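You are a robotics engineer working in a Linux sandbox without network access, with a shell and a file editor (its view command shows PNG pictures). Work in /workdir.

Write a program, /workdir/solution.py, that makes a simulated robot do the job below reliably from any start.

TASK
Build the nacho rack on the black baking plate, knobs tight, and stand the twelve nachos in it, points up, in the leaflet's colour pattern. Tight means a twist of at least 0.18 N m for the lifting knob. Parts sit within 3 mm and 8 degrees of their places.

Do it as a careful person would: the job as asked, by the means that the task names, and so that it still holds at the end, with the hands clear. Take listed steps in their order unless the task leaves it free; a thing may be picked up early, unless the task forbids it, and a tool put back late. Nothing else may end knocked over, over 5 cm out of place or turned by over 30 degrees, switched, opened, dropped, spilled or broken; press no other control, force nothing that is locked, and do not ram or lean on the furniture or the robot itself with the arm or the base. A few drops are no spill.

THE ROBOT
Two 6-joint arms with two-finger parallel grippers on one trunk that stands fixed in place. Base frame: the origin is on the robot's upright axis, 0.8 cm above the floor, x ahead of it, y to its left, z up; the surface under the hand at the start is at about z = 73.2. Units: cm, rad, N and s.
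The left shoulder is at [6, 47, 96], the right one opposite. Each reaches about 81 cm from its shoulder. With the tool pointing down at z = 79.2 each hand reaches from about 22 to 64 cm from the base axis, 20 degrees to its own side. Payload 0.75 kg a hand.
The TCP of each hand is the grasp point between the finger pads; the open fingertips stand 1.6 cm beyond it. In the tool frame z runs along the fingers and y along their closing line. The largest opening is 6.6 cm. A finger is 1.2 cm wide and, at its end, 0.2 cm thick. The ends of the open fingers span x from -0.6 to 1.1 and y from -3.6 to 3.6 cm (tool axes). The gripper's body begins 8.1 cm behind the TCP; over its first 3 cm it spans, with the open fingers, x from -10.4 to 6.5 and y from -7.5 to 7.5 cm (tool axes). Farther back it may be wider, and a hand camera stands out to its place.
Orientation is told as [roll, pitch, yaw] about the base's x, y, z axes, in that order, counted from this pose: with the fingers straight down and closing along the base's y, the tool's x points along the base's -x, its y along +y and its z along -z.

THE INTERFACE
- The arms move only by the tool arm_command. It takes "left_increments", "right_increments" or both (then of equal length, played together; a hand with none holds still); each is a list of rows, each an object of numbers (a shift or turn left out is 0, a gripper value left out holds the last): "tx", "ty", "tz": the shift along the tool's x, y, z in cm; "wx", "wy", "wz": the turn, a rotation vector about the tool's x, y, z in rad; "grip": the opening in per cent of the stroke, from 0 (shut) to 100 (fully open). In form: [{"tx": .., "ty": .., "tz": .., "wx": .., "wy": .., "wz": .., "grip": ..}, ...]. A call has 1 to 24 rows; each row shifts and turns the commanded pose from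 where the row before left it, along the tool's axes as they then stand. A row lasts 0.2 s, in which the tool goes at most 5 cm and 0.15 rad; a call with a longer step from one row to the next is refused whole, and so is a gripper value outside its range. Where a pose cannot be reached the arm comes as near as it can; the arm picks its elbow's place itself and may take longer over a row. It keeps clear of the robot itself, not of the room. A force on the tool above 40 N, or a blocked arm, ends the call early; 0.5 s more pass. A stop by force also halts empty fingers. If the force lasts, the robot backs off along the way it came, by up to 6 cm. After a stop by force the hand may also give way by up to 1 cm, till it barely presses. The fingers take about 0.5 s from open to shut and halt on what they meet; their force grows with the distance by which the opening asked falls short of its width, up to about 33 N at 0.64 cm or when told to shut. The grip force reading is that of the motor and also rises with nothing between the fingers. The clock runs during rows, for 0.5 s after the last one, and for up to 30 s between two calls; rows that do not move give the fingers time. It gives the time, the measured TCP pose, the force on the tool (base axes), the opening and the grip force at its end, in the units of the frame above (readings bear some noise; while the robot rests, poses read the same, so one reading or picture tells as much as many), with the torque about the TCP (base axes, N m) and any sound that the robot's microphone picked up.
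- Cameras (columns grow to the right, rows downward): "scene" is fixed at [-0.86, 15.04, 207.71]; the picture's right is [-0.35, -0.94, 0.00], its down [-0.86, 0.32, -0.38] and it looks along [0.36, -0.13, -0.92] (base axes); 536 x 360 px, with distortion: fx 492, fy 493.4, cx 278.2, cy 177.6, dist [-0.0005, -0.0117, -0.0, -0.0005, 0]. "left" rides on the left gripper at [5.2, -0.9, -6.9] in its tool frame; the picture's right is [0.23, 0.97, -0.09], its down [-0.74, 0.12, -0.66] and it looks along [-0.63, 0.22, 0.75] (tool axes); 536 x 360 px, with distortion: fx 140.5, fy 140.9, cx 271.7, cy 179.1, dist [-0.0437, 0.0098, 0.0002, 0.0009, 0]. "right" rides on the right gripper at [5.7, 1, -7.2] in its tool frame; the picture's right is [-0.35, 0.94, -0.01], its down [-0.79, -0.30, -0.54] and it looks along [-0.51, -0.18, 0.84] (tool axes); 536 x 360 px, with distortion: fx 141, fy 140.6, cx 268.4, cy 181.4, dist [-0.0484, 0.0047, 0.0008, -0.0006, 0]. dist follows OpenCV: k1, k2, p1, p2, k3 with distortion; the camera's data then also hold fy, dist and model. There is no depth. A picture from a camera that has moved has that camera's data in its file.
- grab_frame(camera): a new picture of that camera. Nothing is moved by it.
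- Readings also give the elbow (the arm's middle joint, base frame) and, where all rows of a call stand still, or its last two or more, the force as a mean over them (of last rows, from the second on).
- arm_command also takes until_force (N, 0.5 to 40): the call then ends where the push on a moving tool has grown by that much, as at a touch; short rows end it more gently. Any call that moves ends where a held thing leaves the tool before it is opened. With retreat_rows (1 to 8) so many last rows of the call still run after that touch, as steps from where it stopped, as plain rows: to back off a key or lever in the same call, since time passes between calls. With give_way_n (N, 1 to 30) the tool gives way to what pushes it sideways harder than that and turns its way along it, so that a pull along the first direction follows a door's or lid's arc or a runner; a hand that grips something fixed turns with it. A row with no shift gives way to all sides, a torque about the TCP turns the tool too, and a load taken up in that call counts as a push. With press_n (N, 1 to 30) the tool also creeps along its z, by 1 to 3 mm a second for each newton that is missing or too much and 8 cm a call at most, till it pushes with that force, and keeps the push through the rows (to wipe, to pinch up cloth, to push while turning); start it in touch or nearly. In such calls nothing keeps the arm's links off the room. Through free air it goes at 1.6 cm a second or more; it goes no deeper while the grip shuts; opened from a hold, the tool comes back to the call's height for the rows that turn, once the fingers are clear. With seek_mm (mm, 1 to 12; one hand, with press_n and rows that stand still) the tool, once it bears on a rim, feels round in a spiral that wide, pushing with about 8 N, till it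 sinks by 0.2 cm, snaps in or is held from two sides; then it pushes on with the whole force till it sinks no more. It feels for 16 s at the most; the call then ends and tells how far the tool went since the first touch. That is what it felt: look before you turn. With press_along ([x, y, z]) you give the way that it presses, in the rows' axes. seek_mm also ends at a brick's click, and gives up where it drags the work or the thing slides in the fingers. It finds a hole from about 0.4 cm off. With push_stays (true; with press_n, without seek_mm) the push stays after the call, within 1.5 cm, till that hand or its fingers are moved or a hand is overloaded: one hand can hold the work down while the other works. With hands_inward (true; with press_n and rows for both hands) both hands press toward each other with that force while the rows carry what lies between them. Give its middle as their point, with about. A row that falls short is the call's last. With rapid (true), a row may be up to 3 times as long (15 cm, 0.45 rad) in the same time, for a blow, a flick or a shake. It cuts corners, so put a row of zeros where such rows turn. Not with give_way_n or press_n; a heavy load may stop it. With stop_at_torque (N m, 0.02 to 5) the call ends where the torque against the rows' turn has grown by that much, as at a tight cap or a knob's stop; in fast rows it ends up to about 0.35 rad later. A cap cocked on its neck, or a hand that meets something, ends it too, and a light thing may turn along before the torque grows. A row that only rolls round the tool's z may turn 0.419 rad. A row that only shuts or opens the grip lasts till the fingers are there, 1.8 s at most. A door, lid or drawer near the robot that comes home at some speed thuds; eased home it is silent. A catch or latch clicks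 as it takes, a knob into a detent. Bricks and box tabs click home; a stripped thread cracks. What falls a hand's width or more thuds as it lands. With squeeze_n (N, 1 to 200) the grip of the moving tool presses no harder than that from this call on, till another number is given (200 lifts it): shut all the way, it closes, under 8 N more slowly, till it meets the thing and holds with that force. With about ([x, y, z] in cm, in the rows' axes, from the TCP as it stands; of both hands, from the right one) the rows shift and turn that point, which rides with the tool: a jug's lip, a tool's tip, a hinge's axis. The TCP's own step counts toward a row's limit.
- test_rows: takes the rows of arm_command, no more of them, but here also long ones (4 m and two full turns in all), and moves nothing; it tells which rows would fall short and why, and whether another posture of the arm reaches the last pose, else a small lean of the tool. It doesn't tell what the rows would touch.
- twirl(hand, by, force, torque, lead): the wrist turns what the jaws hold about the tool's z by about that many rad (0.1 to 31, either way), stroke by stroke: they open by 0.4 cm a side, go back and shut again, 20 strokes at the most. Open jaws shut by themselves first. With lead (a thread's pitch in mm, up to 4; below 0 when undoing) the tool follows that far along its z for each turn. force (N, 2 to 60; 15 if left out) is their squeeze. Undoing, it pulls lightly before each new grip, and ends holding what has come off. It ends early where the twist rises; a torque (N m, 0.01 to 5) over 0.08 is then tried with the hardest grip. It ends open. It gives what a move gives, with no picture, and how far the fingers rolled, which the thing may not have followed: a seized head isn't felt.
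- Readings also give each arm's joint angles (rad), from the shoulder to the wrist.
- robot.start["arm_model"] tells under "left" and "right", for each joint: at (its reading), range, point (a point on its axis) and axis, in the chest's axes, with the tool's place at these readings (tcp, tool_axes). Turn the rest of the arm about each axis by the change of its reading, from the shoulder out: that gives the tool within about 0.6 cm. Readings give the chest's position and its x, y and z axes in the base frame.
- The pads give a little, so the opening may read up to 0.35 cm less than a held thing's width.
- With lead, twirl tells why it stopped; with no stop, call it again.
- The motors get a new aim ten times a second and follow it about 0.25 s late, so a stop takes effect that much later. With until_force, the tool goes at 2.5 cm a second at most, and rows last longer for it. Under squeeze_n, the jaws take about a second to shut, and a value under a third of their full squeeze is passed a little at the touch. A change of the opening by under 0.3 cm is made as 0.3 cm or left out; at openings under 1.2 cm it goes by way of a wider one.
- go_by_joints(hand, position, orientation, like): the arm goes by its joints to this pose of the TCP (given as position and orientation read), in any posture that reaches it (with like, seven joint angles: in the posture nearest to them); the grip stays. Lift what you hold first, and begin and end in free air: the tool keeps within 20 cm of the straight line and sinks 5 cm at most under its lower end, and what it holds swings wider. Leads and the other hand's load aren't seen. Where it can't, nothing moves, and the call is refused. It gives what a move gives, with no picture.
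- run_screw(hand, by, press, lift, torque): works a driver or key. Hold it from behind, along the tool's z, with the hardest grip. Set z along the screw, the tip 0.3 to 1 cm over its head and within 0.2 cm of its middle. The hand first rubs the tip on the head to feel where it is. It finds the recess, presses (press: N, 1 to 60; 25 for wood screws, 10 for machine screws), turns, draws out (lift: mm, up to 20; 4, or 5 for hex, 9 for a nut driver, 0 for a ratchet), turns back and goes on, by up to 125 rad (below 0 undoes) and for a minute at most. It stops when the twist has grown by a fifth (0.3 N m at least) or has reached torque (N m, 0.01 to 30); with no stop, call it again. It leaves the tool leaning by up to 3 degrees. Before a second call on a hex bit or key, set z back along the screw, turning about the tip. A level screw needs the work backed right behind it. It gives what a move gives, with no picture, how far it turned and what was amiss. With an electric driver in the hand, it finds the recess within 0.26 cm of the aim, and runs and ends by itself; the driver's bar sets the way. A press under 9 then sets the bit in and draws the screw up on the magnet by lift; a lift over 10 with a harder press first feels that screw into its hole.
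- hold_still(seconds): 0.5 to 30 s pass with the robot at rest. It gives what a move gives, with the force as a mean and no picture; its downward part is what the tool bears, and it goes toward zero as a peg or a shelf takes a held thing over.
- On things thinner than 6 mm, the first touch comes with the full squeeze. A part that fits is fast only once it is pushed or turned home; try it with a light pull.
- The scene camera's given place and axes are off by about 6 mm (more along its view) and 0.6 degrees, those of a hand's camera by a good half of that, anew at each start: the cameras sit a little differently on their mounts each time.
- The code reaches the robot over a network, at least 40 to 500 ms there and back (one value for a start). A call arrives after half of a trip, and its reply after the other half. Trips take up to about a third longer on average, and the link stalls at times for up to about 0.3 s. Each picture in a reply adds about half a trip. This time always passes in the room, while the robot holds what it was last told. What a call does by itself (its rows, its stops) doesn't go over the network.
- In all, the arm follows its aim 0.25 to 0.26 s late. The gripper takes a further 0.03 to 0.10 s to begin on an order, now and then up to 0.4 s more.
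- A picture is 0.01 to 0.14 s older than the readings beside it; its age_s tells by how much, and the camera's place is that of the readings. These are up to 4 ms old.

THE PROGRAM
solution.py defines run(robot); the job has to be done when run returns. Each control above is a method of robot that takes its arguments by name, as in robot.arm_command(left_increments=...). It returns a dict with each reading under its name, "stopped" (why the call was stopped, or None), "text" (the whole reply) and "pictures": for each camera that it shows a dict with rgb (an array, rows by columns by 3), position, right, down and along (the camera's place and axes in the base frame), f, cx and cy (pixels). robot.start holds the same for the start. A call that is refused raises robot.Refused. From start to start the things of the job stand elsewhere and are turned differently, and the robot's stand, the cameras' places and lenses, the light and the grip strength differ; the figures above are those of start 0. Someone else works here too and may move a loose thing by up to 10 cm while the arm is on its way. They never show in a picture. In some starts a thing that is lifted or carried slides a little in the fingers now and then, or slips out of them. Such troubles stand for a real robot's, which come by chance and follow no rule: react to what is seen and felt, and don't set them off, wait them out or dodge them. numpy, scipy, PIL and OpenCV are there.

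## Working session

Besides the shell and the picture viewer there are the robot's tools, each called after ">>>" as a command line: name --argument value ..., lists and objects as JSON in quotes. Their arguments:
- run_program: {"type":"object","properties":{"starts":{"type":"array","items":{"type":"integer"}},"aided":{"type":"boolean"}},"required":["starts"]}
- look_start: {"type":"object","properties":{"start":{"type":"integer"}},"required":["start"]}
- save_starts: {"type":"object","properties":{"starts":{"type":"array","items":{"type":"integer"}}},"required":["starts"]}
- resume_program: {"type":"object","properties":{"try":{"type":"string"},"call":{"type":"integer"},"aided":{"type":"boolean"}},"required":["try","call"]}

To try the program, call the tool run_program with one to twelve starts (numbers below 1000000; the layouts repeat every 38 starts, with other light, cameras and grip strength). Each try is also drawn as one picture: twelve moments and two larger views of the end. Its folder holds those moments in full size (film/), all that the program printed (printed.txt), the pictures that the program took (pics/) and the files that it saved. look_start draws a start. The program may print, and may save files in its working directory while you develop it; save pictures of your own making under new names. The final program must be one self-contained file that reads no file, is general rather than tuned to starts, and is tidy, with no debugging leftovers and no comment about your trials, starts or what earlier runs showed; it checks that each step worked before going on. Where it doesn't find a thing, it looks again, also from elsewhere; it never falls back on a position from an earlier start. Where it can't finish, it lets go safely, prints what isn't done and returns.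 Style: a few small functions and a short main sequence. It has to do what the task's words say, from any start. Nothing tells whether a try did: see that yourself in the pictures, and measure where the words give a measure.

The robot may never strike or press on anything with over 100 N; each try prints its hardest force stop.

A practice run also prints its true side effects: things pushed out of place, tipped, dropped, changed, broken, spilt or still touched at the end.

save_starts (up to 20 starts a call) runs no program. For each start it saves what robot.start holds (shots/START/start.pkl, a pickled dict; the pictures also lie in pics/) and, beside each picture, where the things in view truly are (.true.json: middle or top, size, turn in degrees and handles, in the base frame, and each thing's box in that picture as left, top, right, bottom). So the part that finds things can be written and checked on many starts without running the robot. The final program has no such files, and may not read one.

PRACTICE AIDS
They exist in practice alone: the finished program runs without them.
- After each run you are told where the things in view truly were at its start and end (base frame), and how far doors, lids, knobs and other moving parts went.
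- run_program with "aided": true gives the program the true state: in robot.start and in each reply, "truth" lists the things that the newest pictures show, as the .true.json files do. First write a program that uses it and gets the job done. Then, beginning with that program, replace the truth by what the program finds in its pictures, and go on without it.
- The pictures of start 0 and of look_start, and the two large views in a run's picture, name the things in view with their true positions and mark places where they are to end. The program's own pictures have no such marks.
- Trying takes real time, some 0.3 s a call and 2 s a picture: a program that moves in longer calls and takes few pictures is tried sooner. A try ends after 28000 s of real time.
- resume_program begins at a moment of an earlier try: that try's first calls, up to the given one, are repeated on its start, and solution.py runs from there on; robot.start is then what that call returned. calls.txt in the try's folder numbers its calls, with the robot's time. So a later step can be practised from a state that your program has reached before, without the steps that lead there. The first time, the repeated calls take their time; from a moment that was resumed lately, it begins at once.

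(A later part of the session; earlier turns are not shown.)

```bash
cd /workdir && cat src/a_geometry.py src/b_shapes.py src/d_world.py src/e_arm.py
```

```text
"""Builds the nacho rack on the baking plate and loads it as the leaflet shows.

Edge models of the parts are matched in every picture. One Kalman filter holds the poses of
the parts together with the errors of the arms and cameras, so looking also calibrates.
Lengths are in cm, angles in rad, and poses are 4 x 4 matrices in the base frame.
"""
import collections
import functools
import itertools
import operator

import cv2
import numpy as np
from numpy.linalg import inv, norm
from scipy.optimize import linear_sum_assignment
from scipy.spatial import ConvexHull, cKDTree
from scipy.spatial.transform import Rotation

DEG = np.pi / 180


class Trouble(Exception):
    """A step did not work."""


# ---------------------------------------------------------------- poses

def shift(x=0.0, y=0.0, z=0.0):
    pose = np.eye(4)
    pose[:3, 3] = x, y, z
    return pose


def turn(x=0.0, y=0.0, z=0.0):
    pose = np.eye(4)
    pose[:3, :3] = cv2.Rodrigues(np.array([x, y, z], float))[0]
    return pose


def turns(axis, count):
    """Equal steps once round the x, y or z axis."""
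    return [turn(*np.eye(3)[axis] * k * 2 * np.pi / count) for k in range(count)]


def frame(step):
    return shift(*step[:3]) @ turn(*step[3:])


def step_of(pose):
    return np.r_[pose[:3, 3], Rotation.from_matrix(pose[:3, :3]).as_rotvec()]


def scaled(pose, size):
    return shift(*pose[:3, 3] * (size - 1)) @ pose


def apply(pose, points):
    return np.asarray(points) @ pose[:3, :3].T + pose[:3, 3]


def adjoint(pose):
    """Carries a small step in the pose's own axes over to the frame that the pose is given in."""
    axes = pose[:3, :3]
    matrix = np.zeros((6, 6))
    matrix[:3, :3] = matrix[3:, 3:] = axes
    matrix[:3, 3:] = np.cross(pose[:3, 3], axes.T).T
    return matrix


def yaw_of(pose):
    return np.arctan2(pose[1, 0], pose[0, 0])


def downward(x, y, z, yaw=0.0, pitch=0.0):
    """A pose of the tool with its fingers down. At yaw 0 its camera is on the side of -x; pitch lowers the camera."""
    return shift(x, y, z) @ turn(z=yaw * DEG) @ turn(y=(180 - pitch) * DEG)


def off_line(point, a, b):
    """The distance of a point from the stretch between a and b."""
    return norm(a + (b - a) * np.clip((point - a) @ (b - a) / ((b - a) @ (b - a) + 1e-9), 0, 1) - point)


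def grid(*axes):
    return np.array(list(itertools.product(*axes)), float)


def spread(xy, z, tilt, yaw):
    """Standard deviations of a pose, from cm and degrees."""
    return np.array([xy, xy, z, tilt * DEG, tilt * DEG, yaw * DEG])


# ---------------------------------------------------------------- the parts, at nominal size

END_FOR_END = turns(2, 2)


def box(half_x, half_y, low, high):
    return grid((-half_x, half_x), (-half_y, half_y), (low, high))


def oblong(x, y, half_x, half_y, z):
    return np.array([[x + i * half_x, y + j * half_y, z] for i, j in ((1, 1), (-1, 1), (-1, -1), (1, -1))])


def circle(x, radius, z, count=10):
    angle = np.arange(count) * 2 * np.pi / count
    radius = radius / np.cos(np.pi / count)
    return np.c_[x + radius * np.cos(angle), radius * np.sin(angle), np.full(count, z)]


def edge(a, b, face, other, room, step):
    """Rows of point, outward way, the face's normal, the next face's normal and the room to the next edge."""
    count = max(1, round(norm(b - a) / step))
    out = np.cross(b - a, face) / norm(b - a)
    return [np.r_[a + (b - a) * (i + 0.5) / count, out, face, other, room] for i in range(count)]


def rim(corners, room, step, up=(0, 0, 1)):
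    """The edges round an upper face, or round an opening in it where the corners run clockwise."""
    rows = []
    for a, b in zip(corners, np.roll(corners, -1, 0)):
        rows += edge(a, b, up, np.negative(up), room, min(step, max(norm(b - a) / 3, 0.3)))
    return rows


def is_rim(rows):
    return (rows[:, 6:9] * rows[:, 9:12]).sum(1) < -0.999


def outline(corners, room, step):
    """The edges of a convex body, each of which counts where it lies on the silhouette."""
    hull, rows = ConvexHull(corners), []
    for simplex, plane, neighbours in zip(hull.simplices, hull.equations, hull.neighbors):
        for k, other in enumerate(hull.equations[neighbours]):
            if plane[:3] @ other[:3] < 0.9999:
                a, b = corners[np.delete(simplex, k)]
                if np.cross(b - a, plane[:3]) @ (corners[simplex[k]] - a) > 0:
                    a, b = b, a
                rows += edge(a, b, plane[:3], other[:3], room, step)
    return rows


def moved_edges(pose, rows):
    rows = np.array(rows)
    rows[:, :12] = (rows[:, :12].reshape(-1, 3) @ pose[:3, :3].T).reshape(-1, 12)
    rows[:, :3] += pose[:3, 3]
    return rows


def surface(corners, step):
    """Points all over a convex body, about a step apart."""
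    points = []
    for a, b, c in corners[ConvexHull(corners).simplices]:
        shares = grid(*[np.linspace(0, 1, int(2 * norm(side) / step) + 2) for side in (b - a, c - a)])
        points.append(a + shares[shares.sum(1) < 1.001] @ [b - a, c - a])
    points = np.vstack([corners, *points])
    return np.vstack([corners, points[np.unique(np.round(points / step), axis=0, return_index=True)[1]]])


class Shape:
    """Convex bodies, edges to match, and a tint: the colour weights whose sum drops outward across an edge.

    Nachos are seen against all sorts of things, and their tint is simply their colour.
    `alike` lists the turns that leave the shape as it was, and `faces` the ways in which it can lie.
    """

    def __init__(self, name, bodies, edges=(), tint=(0, 0, 0), alike=END_FOR_END, scales=True):
        self.name, self.bodies, self.alike, self.scales = name, bodies, alike, scales
        self.surface = np.vstack([surface(body, 0.3 if scales else 0.6) for body in bodies])
        self.edges = np.array([np.r_[row, tint] for row in edges])
        self.planes = [np.unique(ConvexHull(body).equations.round(6), axis=0) for body in bodies]
        self.skins = [np.vstack([body, np.unique(np.array(outline(body, 1, 0.6))[:, :3].round(3), axis=0)])
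                      for body in bodies]
        self.corners = np.vstack(bodies)
        self.middle = (self.corners.min(0) + self.corners.max(0)) / 2
        self.radius = norm(self.corners - self.middle, axis=1).max()
        self.faces = [shift(z=-apply(roll, self.corners)[:, 2].min()) @ roll for roll in turns(0, 4)]

    def distance(self, points):
        """How far points lie outside the bodies, at least; below zero inside."""
        return np.min([(points @ planes[:, :3].T + planes[:, 3]).max(-1) for planes in self.planes], axis=0)


END, ROWS, COLUMNS = 9.9, (5.7, 1.9, -1.9, -5.7), (-5.9, 0.0, 5.9)
PLATE_TOP, RAIL_TOP, BAR_TOP, KNOB_TOP, NACHO_TOP, NACHO_MIDDLE = 0.7, 1.6, 0.8, 2.8, 4.4, 1.52
SHORT_PIN_TOP, LONG_PIN_TOP, STUD_TOP, SLOT_DEPTH = 1.75, 3.0, 4.3, 0.9
BOARD_SLOTS = [shift(x, y, 0.5) for x, y in grid((-3.6, 3.6), (-4, 0, 4))]


def plate_shape():
    body = np.vstack([box(11.5, 7.8, 0.32, 0.62), box(11.3, 7.6, 0.03, 0.73)])
    posts = [box(0.3, 0.3, PLATE_TOP, top) + (x, y, 0)
             for x in (-END, END) for y, top in ((ROWS[0], LONG_PIN_TOP), (0, STUD_TOP), (ROWS[3], LONG_PIN_TOP))]
    return Shape("plate", [body] + posts, outline(body, 3, 0.6), (0.6, -1.6, 0.5))


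def strip_shape(name, half, top, holes, slots, tint):
    rolls = [shift(z=top / 2) @ roll @ shift(z=-top / 2) for roll in turns(0, 4)]
    side, bottom = rim(oblong(0, 0, half, top / 2, top / 2 + 0.9), 0.6, 0.6), rim(oblong(0, 0, half, 0.9, top), 0.6, 0.6)
    bottom += [row for x, radius in holes for row in rim(circle(x, radius, top)[::-1], radius, 1)]
    upper = bottom + [row for x in slots for row in rim(oblong(x, 0, 2.7, 0.31, top)[::-1], 0.3, 0.9)]
    edges = np.vstack([moved_edges(roll, face) for roll, face in zip(rolls, (upper, side, bottom, side))])
    alike = [end @ roll for end in END_FOR_END for roll in (rolls[:1] if slots else rolls[::2])]
    return Shape(name, [box(half, 0.9, 0, top)], edges, tint, alike)


def knob_shape():
    head = np.vstack([circle(0, radius, z, 16) for radius, z in ((1.26, 1.6), (1.26, 2.62), (1.08, KNOB_TOP))])
    stem = np.vstack([circle(0, 0.645, z, 12) for z in (0, 1.6)])
    return Shape("knob", [head, stem], outline(head, 1, 0.3) + outline(stem, 1, 0.3), (0.45, -1, 0), turns(2, 12))


def board_shape():
    body = box(7.5, 6, 0, 1.5)
    return Shape("board", [body], rim(oblong(0, 0, 7.5, 6, 1.5), 2, 0.6), (1, -0.4, -0.3))


def nacho_shape(name, colour):
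    body = np.vstack([box(half, 0.11, z, z) for half, z in ((2.43, 0), (2.53, 0.17), (0.1, NACHO_TOP))])[::2]
    alike = [shift(z=NACHO_MIDDLE) @ spin @ end @ shift(z=-NACHO_MIDDLE) for spin in turns(1, 3) for end in END_FOR_END]
    return Shape(name, [body], outline(body, 1, 0.2), colour, alike)


def finger_shape(side):
    tip, middle, knuckle, root = (grid(x, side * np.array(y), [z]) for x, y, z in (
        ((-0.15, 0.83), (0, 0.17), 1.53), ((-1.24, 1.44), (0.3, 1.52), -1.5),
        ((-2.6, 3.3), (0.4, 2.9), -4.4), ((-3.7, 3.3), (0.5, 4.0), -8.1)))
    end = np.vstack([tip, middle])
    edges = [row for row in outline(end, 1, 0.15) if row[2] > -1.45]
    return Shape("finger", [end, np.vstack([middle, knuckle, root])], edges, (0, -1, 0), scales=False)


PLATE, KNOB, BOARD = plate_shape(), knob_shape(), board_shape()
RAIL = strip_shape("rail", 10.8, RAIL_TOP, ((-END, 0.29), (END, 0.29)), COLUMNS, (0.5, -0.1, 0.3))
BAR = strip_shape("bar", 6.8, BAR_TOP, ((ROWS[3], 0.29), (0, 0.34), (ROWS[0], 0.29)), (), (0.6, -0.5, 0.6))
NACHOS = RED, GREEN, YELLOW = (nacho_shape("red nacho", (0.7, 0.37, 0.34)), nacho_shape("green nacho", (0.53, 0.67, 0.32)),
                               nacho_shape("yellow nacho", (0.82, 0.76, 0.37)))
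FINGERS = {side: finger_shape(side) for side in (1, -1)}
PALM = Shape("palm", [box(3.4, 6, -20, -8.1)], scales=False)
HAND_ROOM = np.vstack([surface(body, 0.9) for body in (
    box(4.2, 8.3, -20, -7.5), box(9, 3.3, -12, -7.4) - (2, 0, 0), box(2, 3, -12, -5.8) + (5.5, 0, 0))])

# The middle and the width of each colour, as the logarithms of red / green, blue / green and brightness.
TABLE_COLOUR = (-0.23, -0.22, 0), (0.075, 0.09, 0.75)
RACK_COLOUR = (-0.1, -0.1, -0.1), (0.09, 0.11, 1.0)
COLOURS = {
    PLATE: ((-0.11, -0.08, -0.6), (0.1, 0.12, 0.38)),
    BOARD: ((0.11, -0.43, 0.08), (0.14, 0.2, 0.45)),
    RAIL: ((-0.1, -0.13, 0.38), (0.1, 0.12, 0.35)),
    BAR: ((-0.11, -0.09, 0.3), (0.095, 0.11, 0.55)),
    KNOB: ((0.78, -0.3, 0.15), (0.3, 0.4, 0.5)),
    RED: ((0.64, -0.02, -0.25), (0.27, 0.28, 0.6)),
    GREEN: ((-0.24, -0.69, -0.27), (0.13, 0.25, 0.65)),
    YELLOW: ((0.05, -0.66, -0.08), (0.135, 0.19, 0.7)),
}
# The same for what stands in a board's slot, taken against the board's own colour.
SLOT_COLOURS = {
    RED: ((0.51, 0.4, -0.56), (0.1, 0.14, 0.2)),
    GREEN: ((-0.33, -0.22, -0.61), (0.06, 0.08, 0.2)),
    YELLOW: ((-0.02, -0.21, -0.32), (0.07, 0.08, 0.2)),
    None: ((-0.03, 0.03, 0.02), (0.05, 0.06, 0.15)),
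}
COUNTS = dict(zip(COLOURS, (1, 2, 4, 2, 2, 4, 4, 4)))
ENOUGH = dict(zip(COLOURS, (0.62, 0.62, 0.78, 0.75, 0.75, 0.3, 0.3, 0.3)))  # The share of the edges that has to show.


# ---------------------------------------------------------------- the filter

class Node:
    """A frame whose place on its parent is estimated, with or without a shape. `fitted` marks a part in its seat."""

    def __init__(self, world, parent, local, doubt, shape=None):
        self.world, self.shape, self.joint = world, shape, np.eye(4)
        self.span = slice(6 * len(world.nodes), 6 * len(world.nodes) + 6)
        self.put(parent, local, doubt)

    @property
    def pose(self):
        return (self.parent.pose if self.parent else np.eye(4)) @ self.joint @ self.local

    @property
    def size(self):
        return self.world.scale if self.shape.scales else 1.0

    @property
    def middle(self):
        return apply(self.pose, self.shape.middle * self.size)

    @property
    def points(self):
        return apply(self.pose, self.shape.surface * self.size)

    @property
    def edges(self):
        """Its own edges and those of the rack's parts that are fitted on it."""
        parts = [part for part in self.parts if part.fitted and part.shape not in NACHOS]
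        return np.vstack([self.shape.edges] + [moved_edges(scaled(part.local, 1 / self.size), part.shape.edges) for part in parts])

    @property
    def parts(self):
        return [node for node in self.world.nodes if node.parent is self]

    @property
    def held(self):
        return self.parent.shape is PALM

    @property
    def upright(self):
        return max((self.pose @ alike)[2, 2] for alike in self.shape.alike) > 0.98

    @property
    def found(self):
        return self.shape not in COLOURS or self.parent is not None and self.parent.found

    def distance(self, points):
        return self.shape.distance(apply(inv(self.pose), points) / self.size) * self.size

    def lever(self, at):
        """How the filter's state moves this frame, as a step of the pose `at` fixed to it."""
        rows = self.parent.lever(at) if self.parent else np.zeros((6, len(self.world.covariance)))
        rows[:, self.span] = adjoint(inv(at) @ self.pose)
        return rows

    def put(self, parent, local, doubt):
        """Forgets where the frame was, and sets it on a parent."""
        self.parent, self.local, self.fitted = parent, local, False
        self.fade(np.zeros(6), doubt)

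    def fit(self, parent, local):
        self.put(parent, local, np.zeros(6))
        self.fitted = True

    def lose(self):
        self.put(None, np.eye(4), np.zeros(6))

    def fade(self, kept, doubt):
        """Keeps a share of each error and adds a fresh doubt."""
        covariance = self.world.covariance
        covariance[self.span] *= np.asarray(kept)[:, None]
        covariance[:, self.span] *= kept
        self.loosen(np.diag(np.square(doubt)))

    def loosen(self, covariance):
        self.world.covariance[self.span, self.span] += covariance


class Filter:
    """The joint estimate of all frames, with the parts' common scale as its last entry."""
    ROOM = 47

    def __init__(self):
        self.nodes, self.scale = [], 1.0
        self.covariance = np.diag(np.r_[np.zeros(6 * self.ROOM), 0.05 ** 2])

    def add(self, parent, local, doubt, shape=None):
        self.nodes.append(Node(self, parent, local, doubt, shape))
        return self.nodes[-1]

    def save(self):
        return self.scale, self.covariance.copy(), {node: node.local for node in self.nodes}

    def restore(self, saved):
        self.scale, self.covariance, places = saved
        for node, local in places.items():
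            node.local = local

    def relation(self, node, other):
        """How the state moves a node against another and changes its size, and the covariance of both."""
        pose = node.pose
        rows = np.vstack([node.lever(pose) - other.lever(pose), np.zeros(len(self.covariance))])
        rows[6, -1] = node.shape.scales
        return rows, rows @ self.covariance @ rows.T

    def update(self, rows, information, pull):
        cross = self.covariance @ rows.T
        gain = cross @ inv(np.eye(len(rows)) + information @ rows @ cross)
        self.covariance -= gain @ information @ cross.T
        self.covariance += (self.covariance.T - self.covariance) / 2
        change = gain @ pull
        self.scale += change[-1]
        for node in self.nodes:
            node.local = node.local @ frame(change[node.span])


# ---------------------------------------------------------------- the arms

UPPER_ARM, FOREARM, WRIST = (5.955, 0, 30), 30, 19.97
STRETCH, SHOULDER_STOP = 60.3, 1.212
PLATFORM = 17.1, 84.8  # The arms keep clear of their platform, out to this x and up to this z.
BACKLASH, SAG = np.array([2, 14, 6, 3, 3, 3]) / 1000, np.array([0, 10, 0, 0, 0, 0]) / 1000
JOINT_AXES, RELUCTANCE = (5, 4, 4, 5, 4, 5), (100, 50, 200, 100, 70, 70)
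LEAST_TURN = np.array([1, 1.5, 3, 2, 2, 2]) / 1000
WOBBLE = spread(0.04, 0.04, 0.12, 0.12)


class Arm:
    """An arm's chain of frames, each with its estimated error, and its last readings."""

    def __init__(self, world, name, start):
        self.world, self.name, self.side = world, name, 1 if name == "left" else -1
        self.shoulder = np.array([6, 47 * self.side, 96.0])
        self.reading = self.command = self.told_pose(start)
        self.mount = inv(self.reading) @ camera_pose(start["pictures"][name])
        self.gain = np.float32(1)
        self.links = [world.add(None, shift(*self.shoulder), (0.6, 0.3, 0.3, 0.001, 0.001, 0.001))]
        for axis, doubt in zip(JOINT_AXES, (0.6, 0.6, 0.6, 1.5, 1.5, 3)):
            self.links.append(world.add(self.links[-1], np.eye(4), np.eye(6)[axis] * doubt * DEG))
        self.tool = world.add(self.links[-1], np.eye(4), WOBBLE, PALM)
        self.tool.joint = shift(z=WRIST)
        self.camera = world.add(self.tool, self.mount, spread(0.3, 0.3, 0.4, 0.4))
        self.fingers = [world.add(self.tool, np.eye(4), (0, 0.02, 0, 0, 0, 0), FINGERS[side]) for side in (1, -1)]
        self.read(start)

    def told_pose(self, reply):
        pose = shift(*reply[self.name + "_position"])
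        pose[:3, :3] = Rotation.from_euler("xyz", reply[self.name + "_orientation"]).as_matrix() * (-1, 1, -1)
        return pose

    def read(self, reply):
        self.force, self.moment = (np.array(reply[self.name + key]) for key in ("_ft_force", "_moment"))
        self.squeezing = reply[self.name + "_gripper_force"] > 5
        self.stand(self.told_pose(reply), reply[self.name + "_width"])

    def stand(self, reading, width):
        """Sets the chain to a reading. The tool's own small error is renewed the more, the farther it has moved."""
        kept = np.exp(-norm(step_of(inv(self.reading) @ reading) / (40, 40, 40, 2, 2, 2)))
        self.tool.local = frame(step_of(self.tool.local) * kept)
        self.tool.fade(np.full(6, kept), WOBBLE * np.sqrt(1 - kept ** 2))
        self.reading, self.width = reading, width
        for link, joint in zip(self.links[1:], self.joint_frames(self.angles(reading))):
            link.joint = joint
        for finger, side in zip(self.fingers, (1, -1)):
            finger.joint = shift(y=side * width / 2)

    @staticmethod
    def joint_frames(q):
        return (turn(z=q[0]), turn(y=q[1]), shift(*UPPER_ARM) @ turn(y=q[2]),
                shift(z=FOREARM) @ turn(z=q[3]), turn(y=q[4]), turn(z=q[5]))

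    def pose_of(self, angles):
        return np.linalg.multi_dot([shift(*self.shoulder), *self.joint_frames(angles), shift(z=WRIST)])

    def wrist(self, pose):
        return pose[:3, 3] - WRIST * pose[:3, 2] - self.shoulder

    def angles(self, pose):
        """The joint angles that give a pose, or that stretch toward it."""
        x, y, z = wrist = self.wrist(pose)
        upper, crook = norm(UPPER_ARM), np.arctan2(UPPER_ARM[0], UPPER_ARM[2])
        far = min(norm(wrist), upper + FOREARM - 0.05)
        rise = np.arccos((upper ** 2 + far ** 2 - FOREARM ** 2) / (2 * upper * far))
        bend = np.arccos((far ** 2 - upper ** 2 - FOREARM ** 2) / (2 * upper * FOREARM))
        q = np.arctan2(y, x), np.arctan2(np.hypot(x, y), z) - rise - crook, bend + crook
        m = (turn(z=q[0]) @ turn(y=q[1] + q[2])).T @ pose
        return np.r_[q, np.arctan2(m[1, 2], m[0, 2]), np.arccos(m[2, 2]), np.arctan2(m[2, 1], -m[2, 0])]

    def angles_for(self, pose):
        """The joint readings at which the tool truly has a pose."""
        angles = self.angles(pose)
        for _ in range(3):
            chain = [joint @ link.local for joint, link in zip(self.joint_frames(angles), self.links[1:])]
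            true = np.linalg.multi_dot([self.links[0].pose, *chain, self.tool.joint @ self.tool.local])
            angles = self.angles(self.pose_of(angles) @ inv(true) @ pose)
        return angles

    @property
    def load(self):
        return next((thing for thing in self.world.things if thing.parent is self.tool), None)

    @property
    def other(self):
        return self.world.arms[self.side > 0]

    @property
    def rolled(self):
        return self.angles(self.reading)[5]

    @property
    def slack(self):
        """How far each joint's command is ahead of the joint."""
        return self.angles(self.command) + SAG - self.angles(self.reading)

    def line(self, start, end, pace):
        """Poses on the straight way between two postures, with the wrist turning as its joints allow."""
        a, b = self.pose_of(start)[:3, 3], self.pose_of(end)[:3, 3]
        for count in itertools.count(int(norm(b - a) / pace) + 1):
            poses = [self.pose_of(angles) for angles in np.linspace(start, end, count + 1)]
            for pose, point in zip(poses, np.linspace(a, b, count + 1)):
                pose[:3, 3] = point
            if all(norm(step_of(inv(p) @ q)[3:]) < 0.145 for p, q in zip(poses, poses[1:])):
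                return poses[1:]

    def reachable(self, pose):
        """The nearest pose, turned the same way, that neither the stretched arm nor the shoulder's stop rules out."""
        wrist = self.wrist(pose)
        angles = self.angles(shift(*wrist * min(0, STRETCH / norm(wrist) - 1)) @ pose)
        angles[1] = min(angles[1], SHOULDER_STOP)
        return shift(*self.wrist(self.pose_of(angles)) - wrist) @ pose

    def rows(self, path):
        path = [self.reachable(pose) for pose in path]
        steps = [step_of(inv(a) @ b) for a, b in zip([self.command] + path, path)]
        self.command = path[-1]
        return [dict(zip(("tx", "ty", "tz", "wx", "wy", "wz"), step.round(6).tolist())) for step in steps]

    def route(self, poses, pace):
        """The commands that take the tool through true poses, with each joint's backlash taken up first."""
        stops = [self.angles(self.reading)] + [self.angles_for(pose) for pose in poses]
        slack, path = self.slack.clip(-BACKLASH, BACKLASH), []
        for start, end in zip(stops, stops[1:]):
            slack = np.where(abs(end - start) > 0.0005, np.sign(end - start) * BACKLASH, slack)
            path += self.line(self.angles((path or [self.command])[-1]), start + slack - SAG, 4)
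            path += self.line(start + slack - SAG, end + slack - SAG, pace)
        return path + path[-1:]

    def anchor(self, before):
        """Joints that have turned freely have their backlash taken up, which tells where the command now stands."""
        after = self.angles(self.reading)
        slack = np.where(abs(after - before) > 0.0035, np.sign(after - before), self.slack).clip(-BACKLASH, BACKLASH)
        self.command = self.pose_of(after + slack - SAG)

    def move(self, *poses, pace=4.0):
        before = self.angles_for(poses[-2]) if len(poses) > 1 else self.angles(self.reading)
        self.world.drive({self: self.route(poses, pace)})
        self.anchor(before)

    def ease(self):
        """Takes the command back to where the arm is, so that it presses on nothing."""
        end = self.angles(self.reading) + self.slack.clip(-BACKLASH / 2, BACKLASH / 2) - SAG
        self.world.drive({self: self.line(self.angles(self.command), end, 4)})

    def send(self, rows, **options):
        return self.world.call(self.world.robot.arm_command, **{self.name + "_increments": rows}, **options)

    def roll(self, angle, step, ahead=0.0, rests=0, **options):
        """Turns the tool about its own axis, and tells whether that was stopped."""
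        count = int(abs(angle) / step) + 1
        stopped = self.send([{"wz": float(angle / count), "tz": ahead / count}] * count + [{}] * rests, **options)["stopped"]
        self.command = self.reading if stopped else self.command @ shift(z=ahead) @ turn(z=angle)
        return stopped

    def nudge(self, at, step, sharpness):
        """Moves a frame that rides with the tool by a small step. The shoulder, which sticks most, only sinks."""
        rows = self.tool.lever(at)
        rates = np.stack([rows[:, link.span][:, axis] for link, axis in zip(self.links[1:], JOINT_AXES)], 1)
        system = np.vstack([rates * sharpness[:, None], np.diag(RELUCTANCE)])
        way = np.linalg.lstsq(system, np.r_[step * sharpness, np.zeros(6)], rcond=None)[0]
        way[1] = max(way[1], 0)
        way /= max(1, abs(way).max() / 0.1)
        sense = np.sign(way) * (abs(way) > LEAST_TURN)
        way += sense * np.maximum(0.6 * BACKLASH - sense * self.slack, 0)
        start = self.angles(self.command)
        self.world.drive({self: self.line(start, start + way, 1.5)})

    def grip(self, width, **options):
        self.send([{"grip": float(np.clip(width / 0.066, 0, 100))}], **options)
```

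```bash
cd /workdir && cat src/c_vision.py src/f_scene.py src/g_find.py
```

```text
# ---------------------------------------------------------------- pictures

def camera_pose(picture):
    pose = shift(*picture["position"])
    u, _, v = np.linalg.svd(np.stack([picture["right"], picture["down"], picture["along"]], 1))
    pose[:3, :3] = u @ v
    return pose


class View:
    """A picture of a hand's camera, with the stance of its arm and the matches made in it."""

    def __init__(self, arm, picture):
        self.arm, self.picture, self.matches = arm, picture, {}
        self.rgb = cv2.GaussianBlur(np.float32(picture["rgb"]), (0, 0), 0.6)
        self.size = np.array(self.rgb.shape[1::-1])
        self.pose = camera_pose(picture)
        self.stance = self.pose @ inv(arm.mount), arm.width

    def enter(self):
        """Puts the arm as it stood for this picture."""
        self.arm.stand(*self.stance)
        self.pose = self.arm.camera.pose

    def project(self, points):
        """Pixels of points in the camera's frame; those outside the lens' field go far off."""
        lens = self.picture
        k1, k2, p1, p2, k3 = lens["dist"]
        depth = np.maximum(points[..., 2], 1e-3)
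        x, y = points[..., 0] / depth, points[..., 1] / depth
        r = x * x + y * y
        gain = 1 + r * (k1 + r * (k2 + r * k3))
        u = lens["f"] * (x * gain + 2 * p1 * x * y + p2 * (r + 2 * x * x)) + lens["cx"]
        v = lens["fy"] * (y * gain + p1 * (r + 2 * y * y) + 2 * p2 * x * y) + lens["cy"]
        sound = (r < 6) & (1 + r * (3 * k1 + r * (5 * k2 + 7 * r * k3)) > 0.3)
        return np.where(sound[..., None], np.stack([u, v], -1), -1000.0)

    def pixels(self, points):
        return self.project(apply(inv(self.pose), points))

    def cover(self, nodes, above=0):
        """A mask of the pixels that the nodes' bodies cover, as far as they are above a height."""
        mask = np.zeros(self.size[::-1], np.uint8)
        for node in nodes:
            for skin in node.shape.skins:
                points = apply(node.pose, skin * node.size)
                pixels = self.pixels(points[points[:, 2] > above])
                pixels = np.int32(pixels[pixels[:, 0] > -1000] + 0.5)
                if len(pixels):
                    cv2.fillConvexPoly(mask, cv2.convexHull(pixels), 1)
        return cv2.dilate(mask, np.ones((3, 3)))

    def shows(self, pixels, cover):
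        u, v = np.moveaxis(np.int32(pixels + 0.5).clip(0, self.size - 1), -1, 0)
        return self.within(pixels) & (cover[v, u] == 0)

    def within(self, pixels, border=3):
        return ((pixels >= border) & (pixels < self.size - 1 - border)).all(-1)

    def sample(self, pixels):
        colours = cv2.remap(self.rgb, np.float32(pixels), None, cv2.INTER_LINEAR, borderMode=cv2.BORDER_REPLICATE)
        return colours * self.arm.gain

    def hues(self, pixels):
        red, green, blue = np.moveaxis(np.log(self.sample(pixels) + 0.03), -1, 0)
        return red - green, blue - green, np.maximum(np.maximum(red, green), blue)


def likeness(hues, colour, lenience=1):
    return 1 / (1 + sum(((value - mean) / (width * lenience)) ** 2 for value, mean, width in zip(hues, *colour)) ** 3)


def crossed(planes, eye, points):
    """Which of the lines from the eye to the points pass through a convex body."""
    start = planes[:, :3] @ eye + planes[:, 3]
    rate = (points - eye) @ planes[:, :3].T
    at = -start / np.where(abs(rate) < 1e-9, 1e-9, rate)
    enter = np.where(rate <= -1e-9, at, 0).max(1)
    leave = np.where(rate > -1e-9, at, 1).min(1)
    return np.maximum(enter, 0) < np.minimum(leave, 1)


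class Match:
    """Fits a shape's edges to a view, near a pose and within that pose's covariance.

    The result is a step in the shape's own axes, followed by a change of scale.
    """
    ACROSS = np.arange(-3.5, 3.6, 0.5)
    STIFF = np.diag((1, 1, 1, 1e6, 1e6, 1e6, 1e6))

    def __init__(self, view, node, covariance, hidden):
        self.view, self.edges, self.start, self.scale, self.hidden = view, node.edges, node.pose, node.size, hidden
        self.step, self.bloom, self.quality, self.count, self.doubt = np.zeros(7), 0.0, 0.0, 0, 0.0
        self.covariance, self.shape, self.lenience = covariance + 1e-10 * np.eye(7), node.shape, 2.1 if node.held else 1.5
        self.prior = inv(self.covariance)
        if self.choose_edges():
            self.search(1.0)
            self.search(0.25)
        for width in (1.2, 0.7, 0.45):
            if (width < 1 or self.choose_edges()) and self.count:
                self.refine(width)

    @property
    def pose(self):
        return self.start @ frame(self.step[:6])

    @property
    def sound(self):
        """The wider the search was, the more it takes to trust its result."""
        quality, share = (np.interp(self.doubt, (1, 8), bounds) for bounds in ((0.45, 0.75), (0.1, 0.4)))
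        return self.quality > quality and (self.share > share or self.count > 60)

    def evidence(self, covariance):
        """The log likelihood of the edges found, had the pose this covariance."""
        widened = np.eye(7) + self.information @ covariance
        return (self.pull @ covariance @ np.linalg.solve(widened, self.pull) - np.linalg.slogdet(widened)[1]) / 2

    def choose_edges(self):
        rows = self.edges
        sight = (inv(self.pose) @ self.view.pose)[:3, 3] - rows[:, :3] * self.scale
        unlit = is_rim(rows) & (rows[:, 12] > 0.5) & (rows[:, 6:9] @ self.start[2, :3] < 0.7)
        self.rows = rows[((sight * rows[:, 6:9]).sum(1) > 0) & ((sight * rows[:, 9:12]).sum(1) < 0) & ~unlit]
        pixels, _, _, room = self.lay_out()
        inside = self.view.within(pixels)
        self.rows = self.rows[inside & (room > 1.2)]
        self.rows = self.rows[~self.hidden(apply(self.pose, self.rows[:, :3] * self.scale))]
        self.share = len(self.rows) / max(1, (~inside | (room > 1.2)).sum())
        self.count = len(self.rows) if len(self.rows) >= 8 else 0
        return self.count

    def lay_out(self):
        """The edges' pixels, their outward normals, how a step moves them and their room in pixels."""
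        rows, size, project = self.rows, self.scale + self.step[6], self.view.project
        seen = inv(self.view.pose) @ self.pose
        points = apply(seen, rows[:, :3] * size)
        pixels = project(points)
        rate = (project(points[:, None] + 1e-3 * seen[:3, :3].T) - pixels[:, None]) * 1e3
        along = np.einsum("nij,ni->nj", rate, np.cross(rows[:, 6:9], rows[:, 3:6]))
        normal = along[:, ::-1] * (-1, 1) / (norm(along, axis=1)[:, None] + 1e-9)
        slope = np.einsum("nij,nj->ni", rate, normal)
        moves = np.c_[slope, np.cross(rows[:, :3] * size, slope), (rows[:, :3] * slope).sum(1)]
        room = rows[:, 12] * np.where(is_rim(rows), abs((slope * rows[:, 3:6]).sum(1)), norm(slope, axis=1))
        return pixels, normal, moves, room

    def drops(self, pixels, normal, across):
        """How much the shape's colour falls off at distances across each edge."""
        line = pixels[:, None] + across[:, None] * normal[:, None]
        side = (normal[:, ::-1] * (-1, 1))[:, None]
        colours, tints = sum(self.view.sample(line + k * side) for k in (-1, 0, 1)) / 3, self.rows[:, None, 13:]
        level = (colours * tints).sum(2)
        if self.shape not in NACHOS:
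            return -np.gradient(level, across, axis=1)
        unlike = norm(colours - (0.3 + 0.7 * level[..., None] / (tints[0] ** 2).sum()) * tints, axis=2)
        inside = likeness(self.view.hues(line - 1.2 * normal[:, None]), COLOURS[self.shape], self.lenience)
        woodier = colours @ (0.7, -1.6, 1.25) * (self.shape is YELLOW)
        return inside * np.maximum(1.6 * np.gradient(unlike, across, axis=1), np.gradient(woodier, across, axis=1))

    def search(self, share):
        """Looks through a wide uncertainty with ever narrower clouds of trial steps."""
        pixels, normal, moves, _ = self.lay_out()
        cloud = self.covariance * share ** 2
        doubt = np.percentile(np.sqrt(((moves @ cloud) * moves).sum(1)), 90)
        self.doubt = max(self.doubt, doubt)
        if doubt < 0.8:
            return
        span = int(min(3 * doubt + 4, 70))
        score = np.tanh(self.drops(pixels, normal, np.arange(-span, span + 1.0)) / 0.1).clip(0) ** 2
        chance, mean, weight = np.random.default_rng(0), np.zeros(7), self.worth(moves)
        starts = np.arange(len(score)) * score.shape[1]
        for blur in np.geomspace(max(doubt / 4, 1.0), 0.8, 4 if doubt < 3 else 9):
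            soft = cv2.GaussianBlur(score, (2 * int(3 * blur) + 1, 1), blur).ravel() * np.sqrt(blur)
            steps = mean + chance.standard_normal((500, 7)) @ np.linalg.cholesky(cloud).T
            at = np.int32(steps @ moves.T + span + 0.5).clip(0, 2 * span)
            whole = steps + self.step
            worth = 60 * soft[starts + at] @ weight - 0.5 * ((whole @ self.prior) * whole).sum(1)
            best = steps[np.argsort(-worth)[:40]]
            mean, cloud = best[:10].mean(0), 0.8 * np.cov(best.T) + 0.2 * cloud
        self.step += mean

    def worth(self, moves):
        """Weights that favour the few edges which alone fix a direction, such as a rail's ends."""
        leverage = ((moves @ inv(moves.T @ moves + self.STIFF)) * moves).sum(1) ** 0.6
        return leverage / leverage.sum()

    def refine(self, width):
        pixels, normal, moves, _ = self.lay_out()
        drop = self.drops(pixels, normal, self.ACROSS)
        before, here, after = drop[:, :-2], drop[:, 1:-1], drop[:, 2:]
        peaks = here * (here >= before) * (here > after) * np.exp(-0.5 * (self.ACROSS[1:-1] / (2.5 * width)) ** 2)
        at = np.arange(len(drop)), peaks.argmax(1)
        bend = np.maximum(2 * here[at] - before[at] - after[at], 1e-6)
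        offset = self.ACROSS[1:-1][at[1]] + 0.25 * (after[at] - before[at]) / bend
        clear = ((here[at] * (peaks[at] > 0) - 0.025) / 0.035).clip(0, 1)
        aim = offset + moves @ self.step
        for _ in range(3):
            weight = clear / (1 + ((aim - moves @ self.step - self.bloom) / width) ** 2) ** 2
            weight = weight / (0.3 ** 2 * (1 + weight.sum() / 40))
            common = weight / (weight.sum() + 1 / 0.25 ** 2)
            lever = (moves - common @ moves).T * weight
            self.information, self.pull = lever @ moves, lever @ aim
            self.step = np.linalg.solve(self.information + self.prior, self.pull)
            self.bloom = np.clip(common @ (aim - moves @ self.step), -0.5, 0.7)
        self.fits = clear * (abs(aim - moves @ self.step - self.bloom) < 0.8)
        self.quality = self.fits @ self.worth(moves)


# ---------------------------------------------------------------- what lies on the table

IN_SLOT = (0.1, 0.03, 0.02, 2 * DEG, 0.3 * DEG, 0.7 * DEG)
IN_HAND = (0.08, 0.03, 0.08, 1 * DEG, 1 * DEG, 0.7 * DEG)
PLAY_LYING = np.diag(spread(0.7, 0, 0, 6) ** 2)
PLAY_SEATED = np.diag(spread(0.2, 0.3, 5, 3) ** 2)
PLAY_HELD = np.diag(np.square((0.5, 0.04, 0.4, 1.5 * DEG, 8 * DEG, 0.7 * DEG)))


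class World(Filter):
    """The arms and the things, kept up to date from pictures."""

    def __init__(self, robot):
        super().__init__()
        self.robot, self.reply = robot, robot.start
        self.table = self.add(None, shift(z=74), (0, 0, 0.8, 0, 0, 0))
        self.arms = [Arm(self, name, robot.start) for name in ("left", "right")]
        self.plate, *_ = [self.add(None, np.eye(4), np.zeros(6), shape) for shape in COUNTS for _ in range(COUNTS[shape])]
        self.hills, self.homes = np.zeros(CELLS.shape[:2], np.float32), {}

    def call(self, control, **arguments):
        self.reply = control(**arguments)
        self.refresh()
        return self.reply

    def refresh(self):
        """Puts the arms as they stand now."""
        for arm in self.arms:
            arm.read(self.reply)

    def drive(self, paths, **options):
        """Leads the arms' commands through lists of poses, all in the same time."""
        count = max(map(len, paths.values()))
        rows = {arm.name + "_increments": arm.rows([path[k * len(path) // count] for k in range(count)])
                for arm, path in paths.items()}
        for first in range(0, count, 24):
            part = {name: steps[first:first + 24] for name, steps in rows.items()}
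            reply = self.call(self.robot.arm_command, **part, **options)
            stopped = reply["stopped"] or next((key for key in reply if "out of reach" in key), None)
            if stopped:
                for arm in paths:
                    arm.command = arm.reading
                raise Trouble(stopped)

    def shoot(self, arm):
        return View(arm, self.robot.grab_frame(camera=arm.name)["pictures"][arm.name])

    def look(self, arm, *keen):
        for thing in keen:
            thing.loosen(self.play(thing) / 1000)
        arm.tool.loosen(np.diag(WOBBLE ** 2) / 10)
        view = self.shoot(arm)
        self.see(view, keen=keen)
        return view

    @property
    def level(self):
        return self.table.pose[2, 3]

    def all(self, *shapes):
        return [node for shape in shapes for node in self.nodes if node.shape is shape and node.found]

    def lost(self, *shapes):
        return [node for node in self.nodes if node.shape in shapes and not node.parent]

    @property
    def things(self):
        return self.all(*COLOURS)

    def play(self, thing):
        """The covariance of the ways in which a thing can come to shift."""
        if thing.held:
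            carry = adjoint(inv(thing.local))
            return carry @ PLAY_HELD @ carry.T * thing.shape.scales
        return PLAY_LYING if thing.parent is self.table and thing.local[2, 2] > 0.9999 else PLAY_SEATED

    def see(self, view, things=None, keen=()):
        """Matches whatever has not yet been matched in a view; things in `keen` are sought more widely."""
        view.enter()
        fingers = view.arm.fingers if view.arm.width > 4 else []
        for node in fingers + (things or self.things):
            near = norm(node.middle - view.pose[:3, 3]) < min(50, 23 * node.shape.radius) and not node.fitted
            if near and not (node in view.matches and view.matches[node].sound):
                view.matches[node] = self.track(view, node, node in keen)
                view.pose = view.arm.camera.pose

    def screen(self, view, node):
        """A function that tells which points of a node are hidden from a view."""
        eye, middle, bodies = view.pose[:3, 3], node.middle, []
        for other in self.nodes:
            if other.shape and other.found and off_line(other.middle, eye, middle) < other.shape.radius + node.shape.radius + 1:
                into = np.diag([1 / other.size] * 3 + [1]) @ inv(other.pose)
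                own = other is node or other.fitted and other.parent is node
                bodies += [(into, planes + (0, 0, 0, 0.04 if own else -0.09)) for planes in other.shape.planes]

        def hidden(points, beyond=0.3):
            points = points + beyond * (eye - points) / norm(eye - points, axis=1)[:, None]
            return np.any([crossed(planes, apply(into, eye), apply(into, points)) for into, planes in bodies], axis=0)
        return hidden

    def track(self, view, node, keen):
        rows, sure = self.relation(node, view.arm.camera)
        play, hidden = np.pad(self.play(node), (0, 1)), self.screen(view, node)
        match = Match(view, node, 2 * sure + 0.01 * play, hidden)
        if match.count and (keen or match.quality < 0.5):
            wide = Match(view, node, 2 * sure + play, hidden)
            if wide.quality > max(0.6, match.quality + 0.03) and wide.sound:
                match = wide
        if match.sound:
            if match.quality > 0.6 and match.evidence(sure + play) > match.evidence(sure) + 5:
                node.loosen(play[:6, :6])
            self.update(rows, match.information, match.pull)
        return match


# ---------------------------------------------------------------- finding things

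CELL = 0.3
CELLS = np.stack(np.meshgrid(np.arange(12, 90, CELL), np.arange(-54, 63, CELL), [0], indexing="ij"), -1)[:, :, 0]


def balance(world, views):
    """Sets each camera's gains so that the table has its usual green."""
    for arm in world.arms:
        colours = []
        for view in (view for view in views if view.arm is arm):
            view.enter()
            pixels = view.pixels(grid(range(30, 62), range(-36, 46), [world.level]))
            colours.append(view.sample(pixels[None])[0, view.shows(pixels, view.cover(arm.fingers))])
        colours = np.vstack(colours) / arm.gain + 1
        colours = colours[colours[:, 1] > 30]
        green = colours[:, 1] / colours[:, 0] + 0.3 * np.minimum(colours[:, 1] / colours[:, 2], 1.4)
        low, high = np.percentile(green, (60, 92))
        arm.gain = np.float32((0.78, 1.0, 0.8) / np.median(colours[(green >= low) & (green <= high)], axis=0))


def top_map(world, views, colour, height):
    """How like a colour the cells at a height over the table look, as a mean over the views that show them."""
    points, total, weights = apply(world.table.pose @ shift(z=height), CELLS), 0, 0.03
    for view in views:
        view.enter()
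        pixels, sight = view.pixels(points), view.pose[:3, 3] - points
        shown = view.shows(pixels, view.cover(view.arm.fingers + world.things, points[0, 0, 2] - 0.2))
        weight = shown * (sight[..., 2] * 25 / (sight ** 2).sum(-1)) ** 2
        total, weights = total + weight * likeness(view.hues(pixels), colour), weights + weight
    return np.float32(total / weights)


def candidates(world, cells, height, shape, rest):
    """Poses on the table, best first, at which a map of some height is high within a shape and low around it."""
    reach = int(norm(apply(rest, shape.corners)[:, :2], axis=1).max() * world.scale / CELL) + 6
    patch = grid(*[np.arange(-reach, reach + 1) * CELL / world.scale] * 2, [height]).reshape(2 * reach + 1, -1, 3)
    yaws, scores = np.arange(-90, 90.01, 200 if shape is KNOB else 35 / shape.radius) * DEG, []
    for yaw in yaws:
        outside = shape.distance(apply(inv(turn(z=yaw) @ rest), patch))
        inner, outer = outside < 0.1, abs(outside - 0.9) < 0.45
        scores.append(cv2.filter2D(cells, -1, inner / inner.sum() - outer / outer.sum()))
    best, yaws = np.max(scores, 0) * (0.65 * world.surface + 0.35 * world.open), yaws[np.argmax(scores, 0)]
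    while best.max() > 0.12:
        cell = np.unravel_index(best.argmax(), best.shape)
        pose = shift(*CELLS[cell]) @ turn(z=yaws[cell]) @ rest
        yield pose
        best[(shape.distance(apply(inv(pose), CELLS)) < 1) & (norm(CELLS - CELLS[cell], axis=-1) < 4)] = 0


def map_table(world, views):
    """Notes the table's outline, and its open part. Whatever is neither bare table nor a known thing counts as a steep hill."""
    bare = top_map(world, views, TABLE_COLOUR, 0) > 0.3
    for thing in world.things:
        bare |= thing.distance(apply(world.table.pose, CELLS + (0, 0, 0.5))) < 1.5
    bare = cv2.morphologyEx(np.uint8(bare), cv2.MORPH_OPEN, np.ones((7, 7)))
    hull = cv2.convexHull(cv2.findNonZero(bare)) if bare.any() else np.zeros((1, 2), np.int32)
    bare = cv2.morphologyEx(bare, cv2.MORPH_CLOSE, np.ones((5, 5)))
    world.surface = cv2.fillConvexPoly(np.zeros_like(bare), hull, 1)
    unknown = (1 - bare) & (world.surface | (CELLS[..., 0] > 55) & (CELLS[..., 1] > -30))
    world.hills = (cv2.distanceTransform(unknown, cv2.DIST_L2, 3) * CELL * 2).clip(0, 30)
    world.open = world.surface & (cv2.distanceTransform(np.uint8(world.hills < 8), cv2.DIST_L2, 3) * CELL > 5.4)
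    world.hills[CELLS[..., 0] < 19] = 0
    world.hills[CELLS[..., 0] < 16] = PLATFORM[1] - world.level


def evidence(world, views, thing, enough):
    """Matches a thing in all views, and tells by how much more than a given share of its edges they bear it out."""
    views = sorted(views, key=lambda view: norm(view.pose[:3, 3] - thing.middle))
    for view in views:
        view.matches.pop(thing, None)
    for view in views * 2:
        world.see(view, [thing])
    matches = [view.matches[thing] for view in views if thing in view.matches]
    weights = np.array([match.count * match.share for match in matches]) * any(match.sound for match in matches)
    trace("  confirm", thing.shape.name, thing.middle, thing.pose[2, :3], weights @ [match.quality for match in matches] / (weights.sum() + 3), weights.sum())
    return weights @ [match.quality - enough for match in matches] - 3 * enough


def confirm(world, views, thing, enough=None):
    """Gives a thing up as lost unless the views bear it out."""
    saved = world.save()
    if evidence(world, views, thing, enough or ENOUGH[thing.shape]) < 0:
        world.restore(saved)
        thing.lose()


def find(world, views, shape, rest=np.eye(4), colour=None):
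    """Looks for the lost things of a shape among those that stand upright on the table."""
    if not world.lost(shape):
        return
    height, wide = min(shape.bodies[0][:, 2].max(), 2.3), 0.25 + shape.radius / 25
    cells = top_map(world, views, colour or COLOURS[shape], height * world.scale) ** 0.7
    poses = (pose for pose in candidates(world, cells, height, shape, rest)
             if all(other.distance(apply(world.table.pose @ pose, shape.middle)) > 0.1 for other in world.things))
    for pose in itertools.islice(poses, 24):
        for thing in world.lost(shape)[:1]:
            thing.put(world.table, pose, spread(wide, 0, 0, 2 + 25 / shape.radius))
            confirm(world, views, thing)


def face_hues(world, views, nacho):
    """The colour of a nacho's face against that of its board, as a weighted median over the views."""
    rows = [np.zeros((4, 1)) + [[0], [0], [0], [0.02]]]
    for view in views:
        view.enter()
        sight = apply(inv(nacho.pose), view.pose[:3, 3])
        points = apply(nacho.pose, np.array([(-0.7, 0, 1.8), (0.7, 0, 1.8), (0, 0, 2), (0, 0, 2.4)]) * nacho.size)
        wood = apply(nacho.parent.pose, grid([0], (-4, -2, 0, 2, 4), [1.5]) * nacho.size)
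        wood = wood[view.within(view.pixels(wood)) & ~world.screen(view, nacho.parent)(wood)]
        if len(wood):
            shown = view.within(view.pixels(points)) & ~world.screen(view, nacho)(points, 1.2)
            hues = np.squeeze(view.hues(view.pixels(points)[None])) - np.median(view.hues(view.pixels(wood)[None]), axis=2)
            rows.append(np.vstack([hues, shown * (25 * sight[1] / (sight @ sight)) ** 2]))
    *hues, weights = np.hstack(rows)
    return [np.sort(hue)[np.searchsorted(np.cumsum(weights[np.argsort(hue)]), weights.sum() / 2)] for hue in hues]


def find_slotted_nachos(world, views, board):
    """Shares the lost nachos out among a board's slots by their colours; slots may stay empty."""
    lost = world.lost(*NACHOS)
    probes = [Node(world, board, scaled(slot, board.size), np.zeros(6), RED) for slot in BOARD_SLOTS]
    world.nodes += probes
    hues = [face_hues(world, views, probe) for probe in probes]
    del world.nodes[-len(probes):]
    means, widths = zip(*[SLOT_COLOURS[nacho.shape] for nacho in lost], *[SLOT_COLOURS[None]] * len(probes))
    for slot, k in zip(*linear_sum_assignment(norm((np.array(hues)[:, None] - means) / widths, axis=2))):
        trace("  slot", np.array(hues[slot]), k < len(lost) and lost[k].shape.name)
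        if k < len(lost):
            lost[k].fit(board, probes[slot].local)
```

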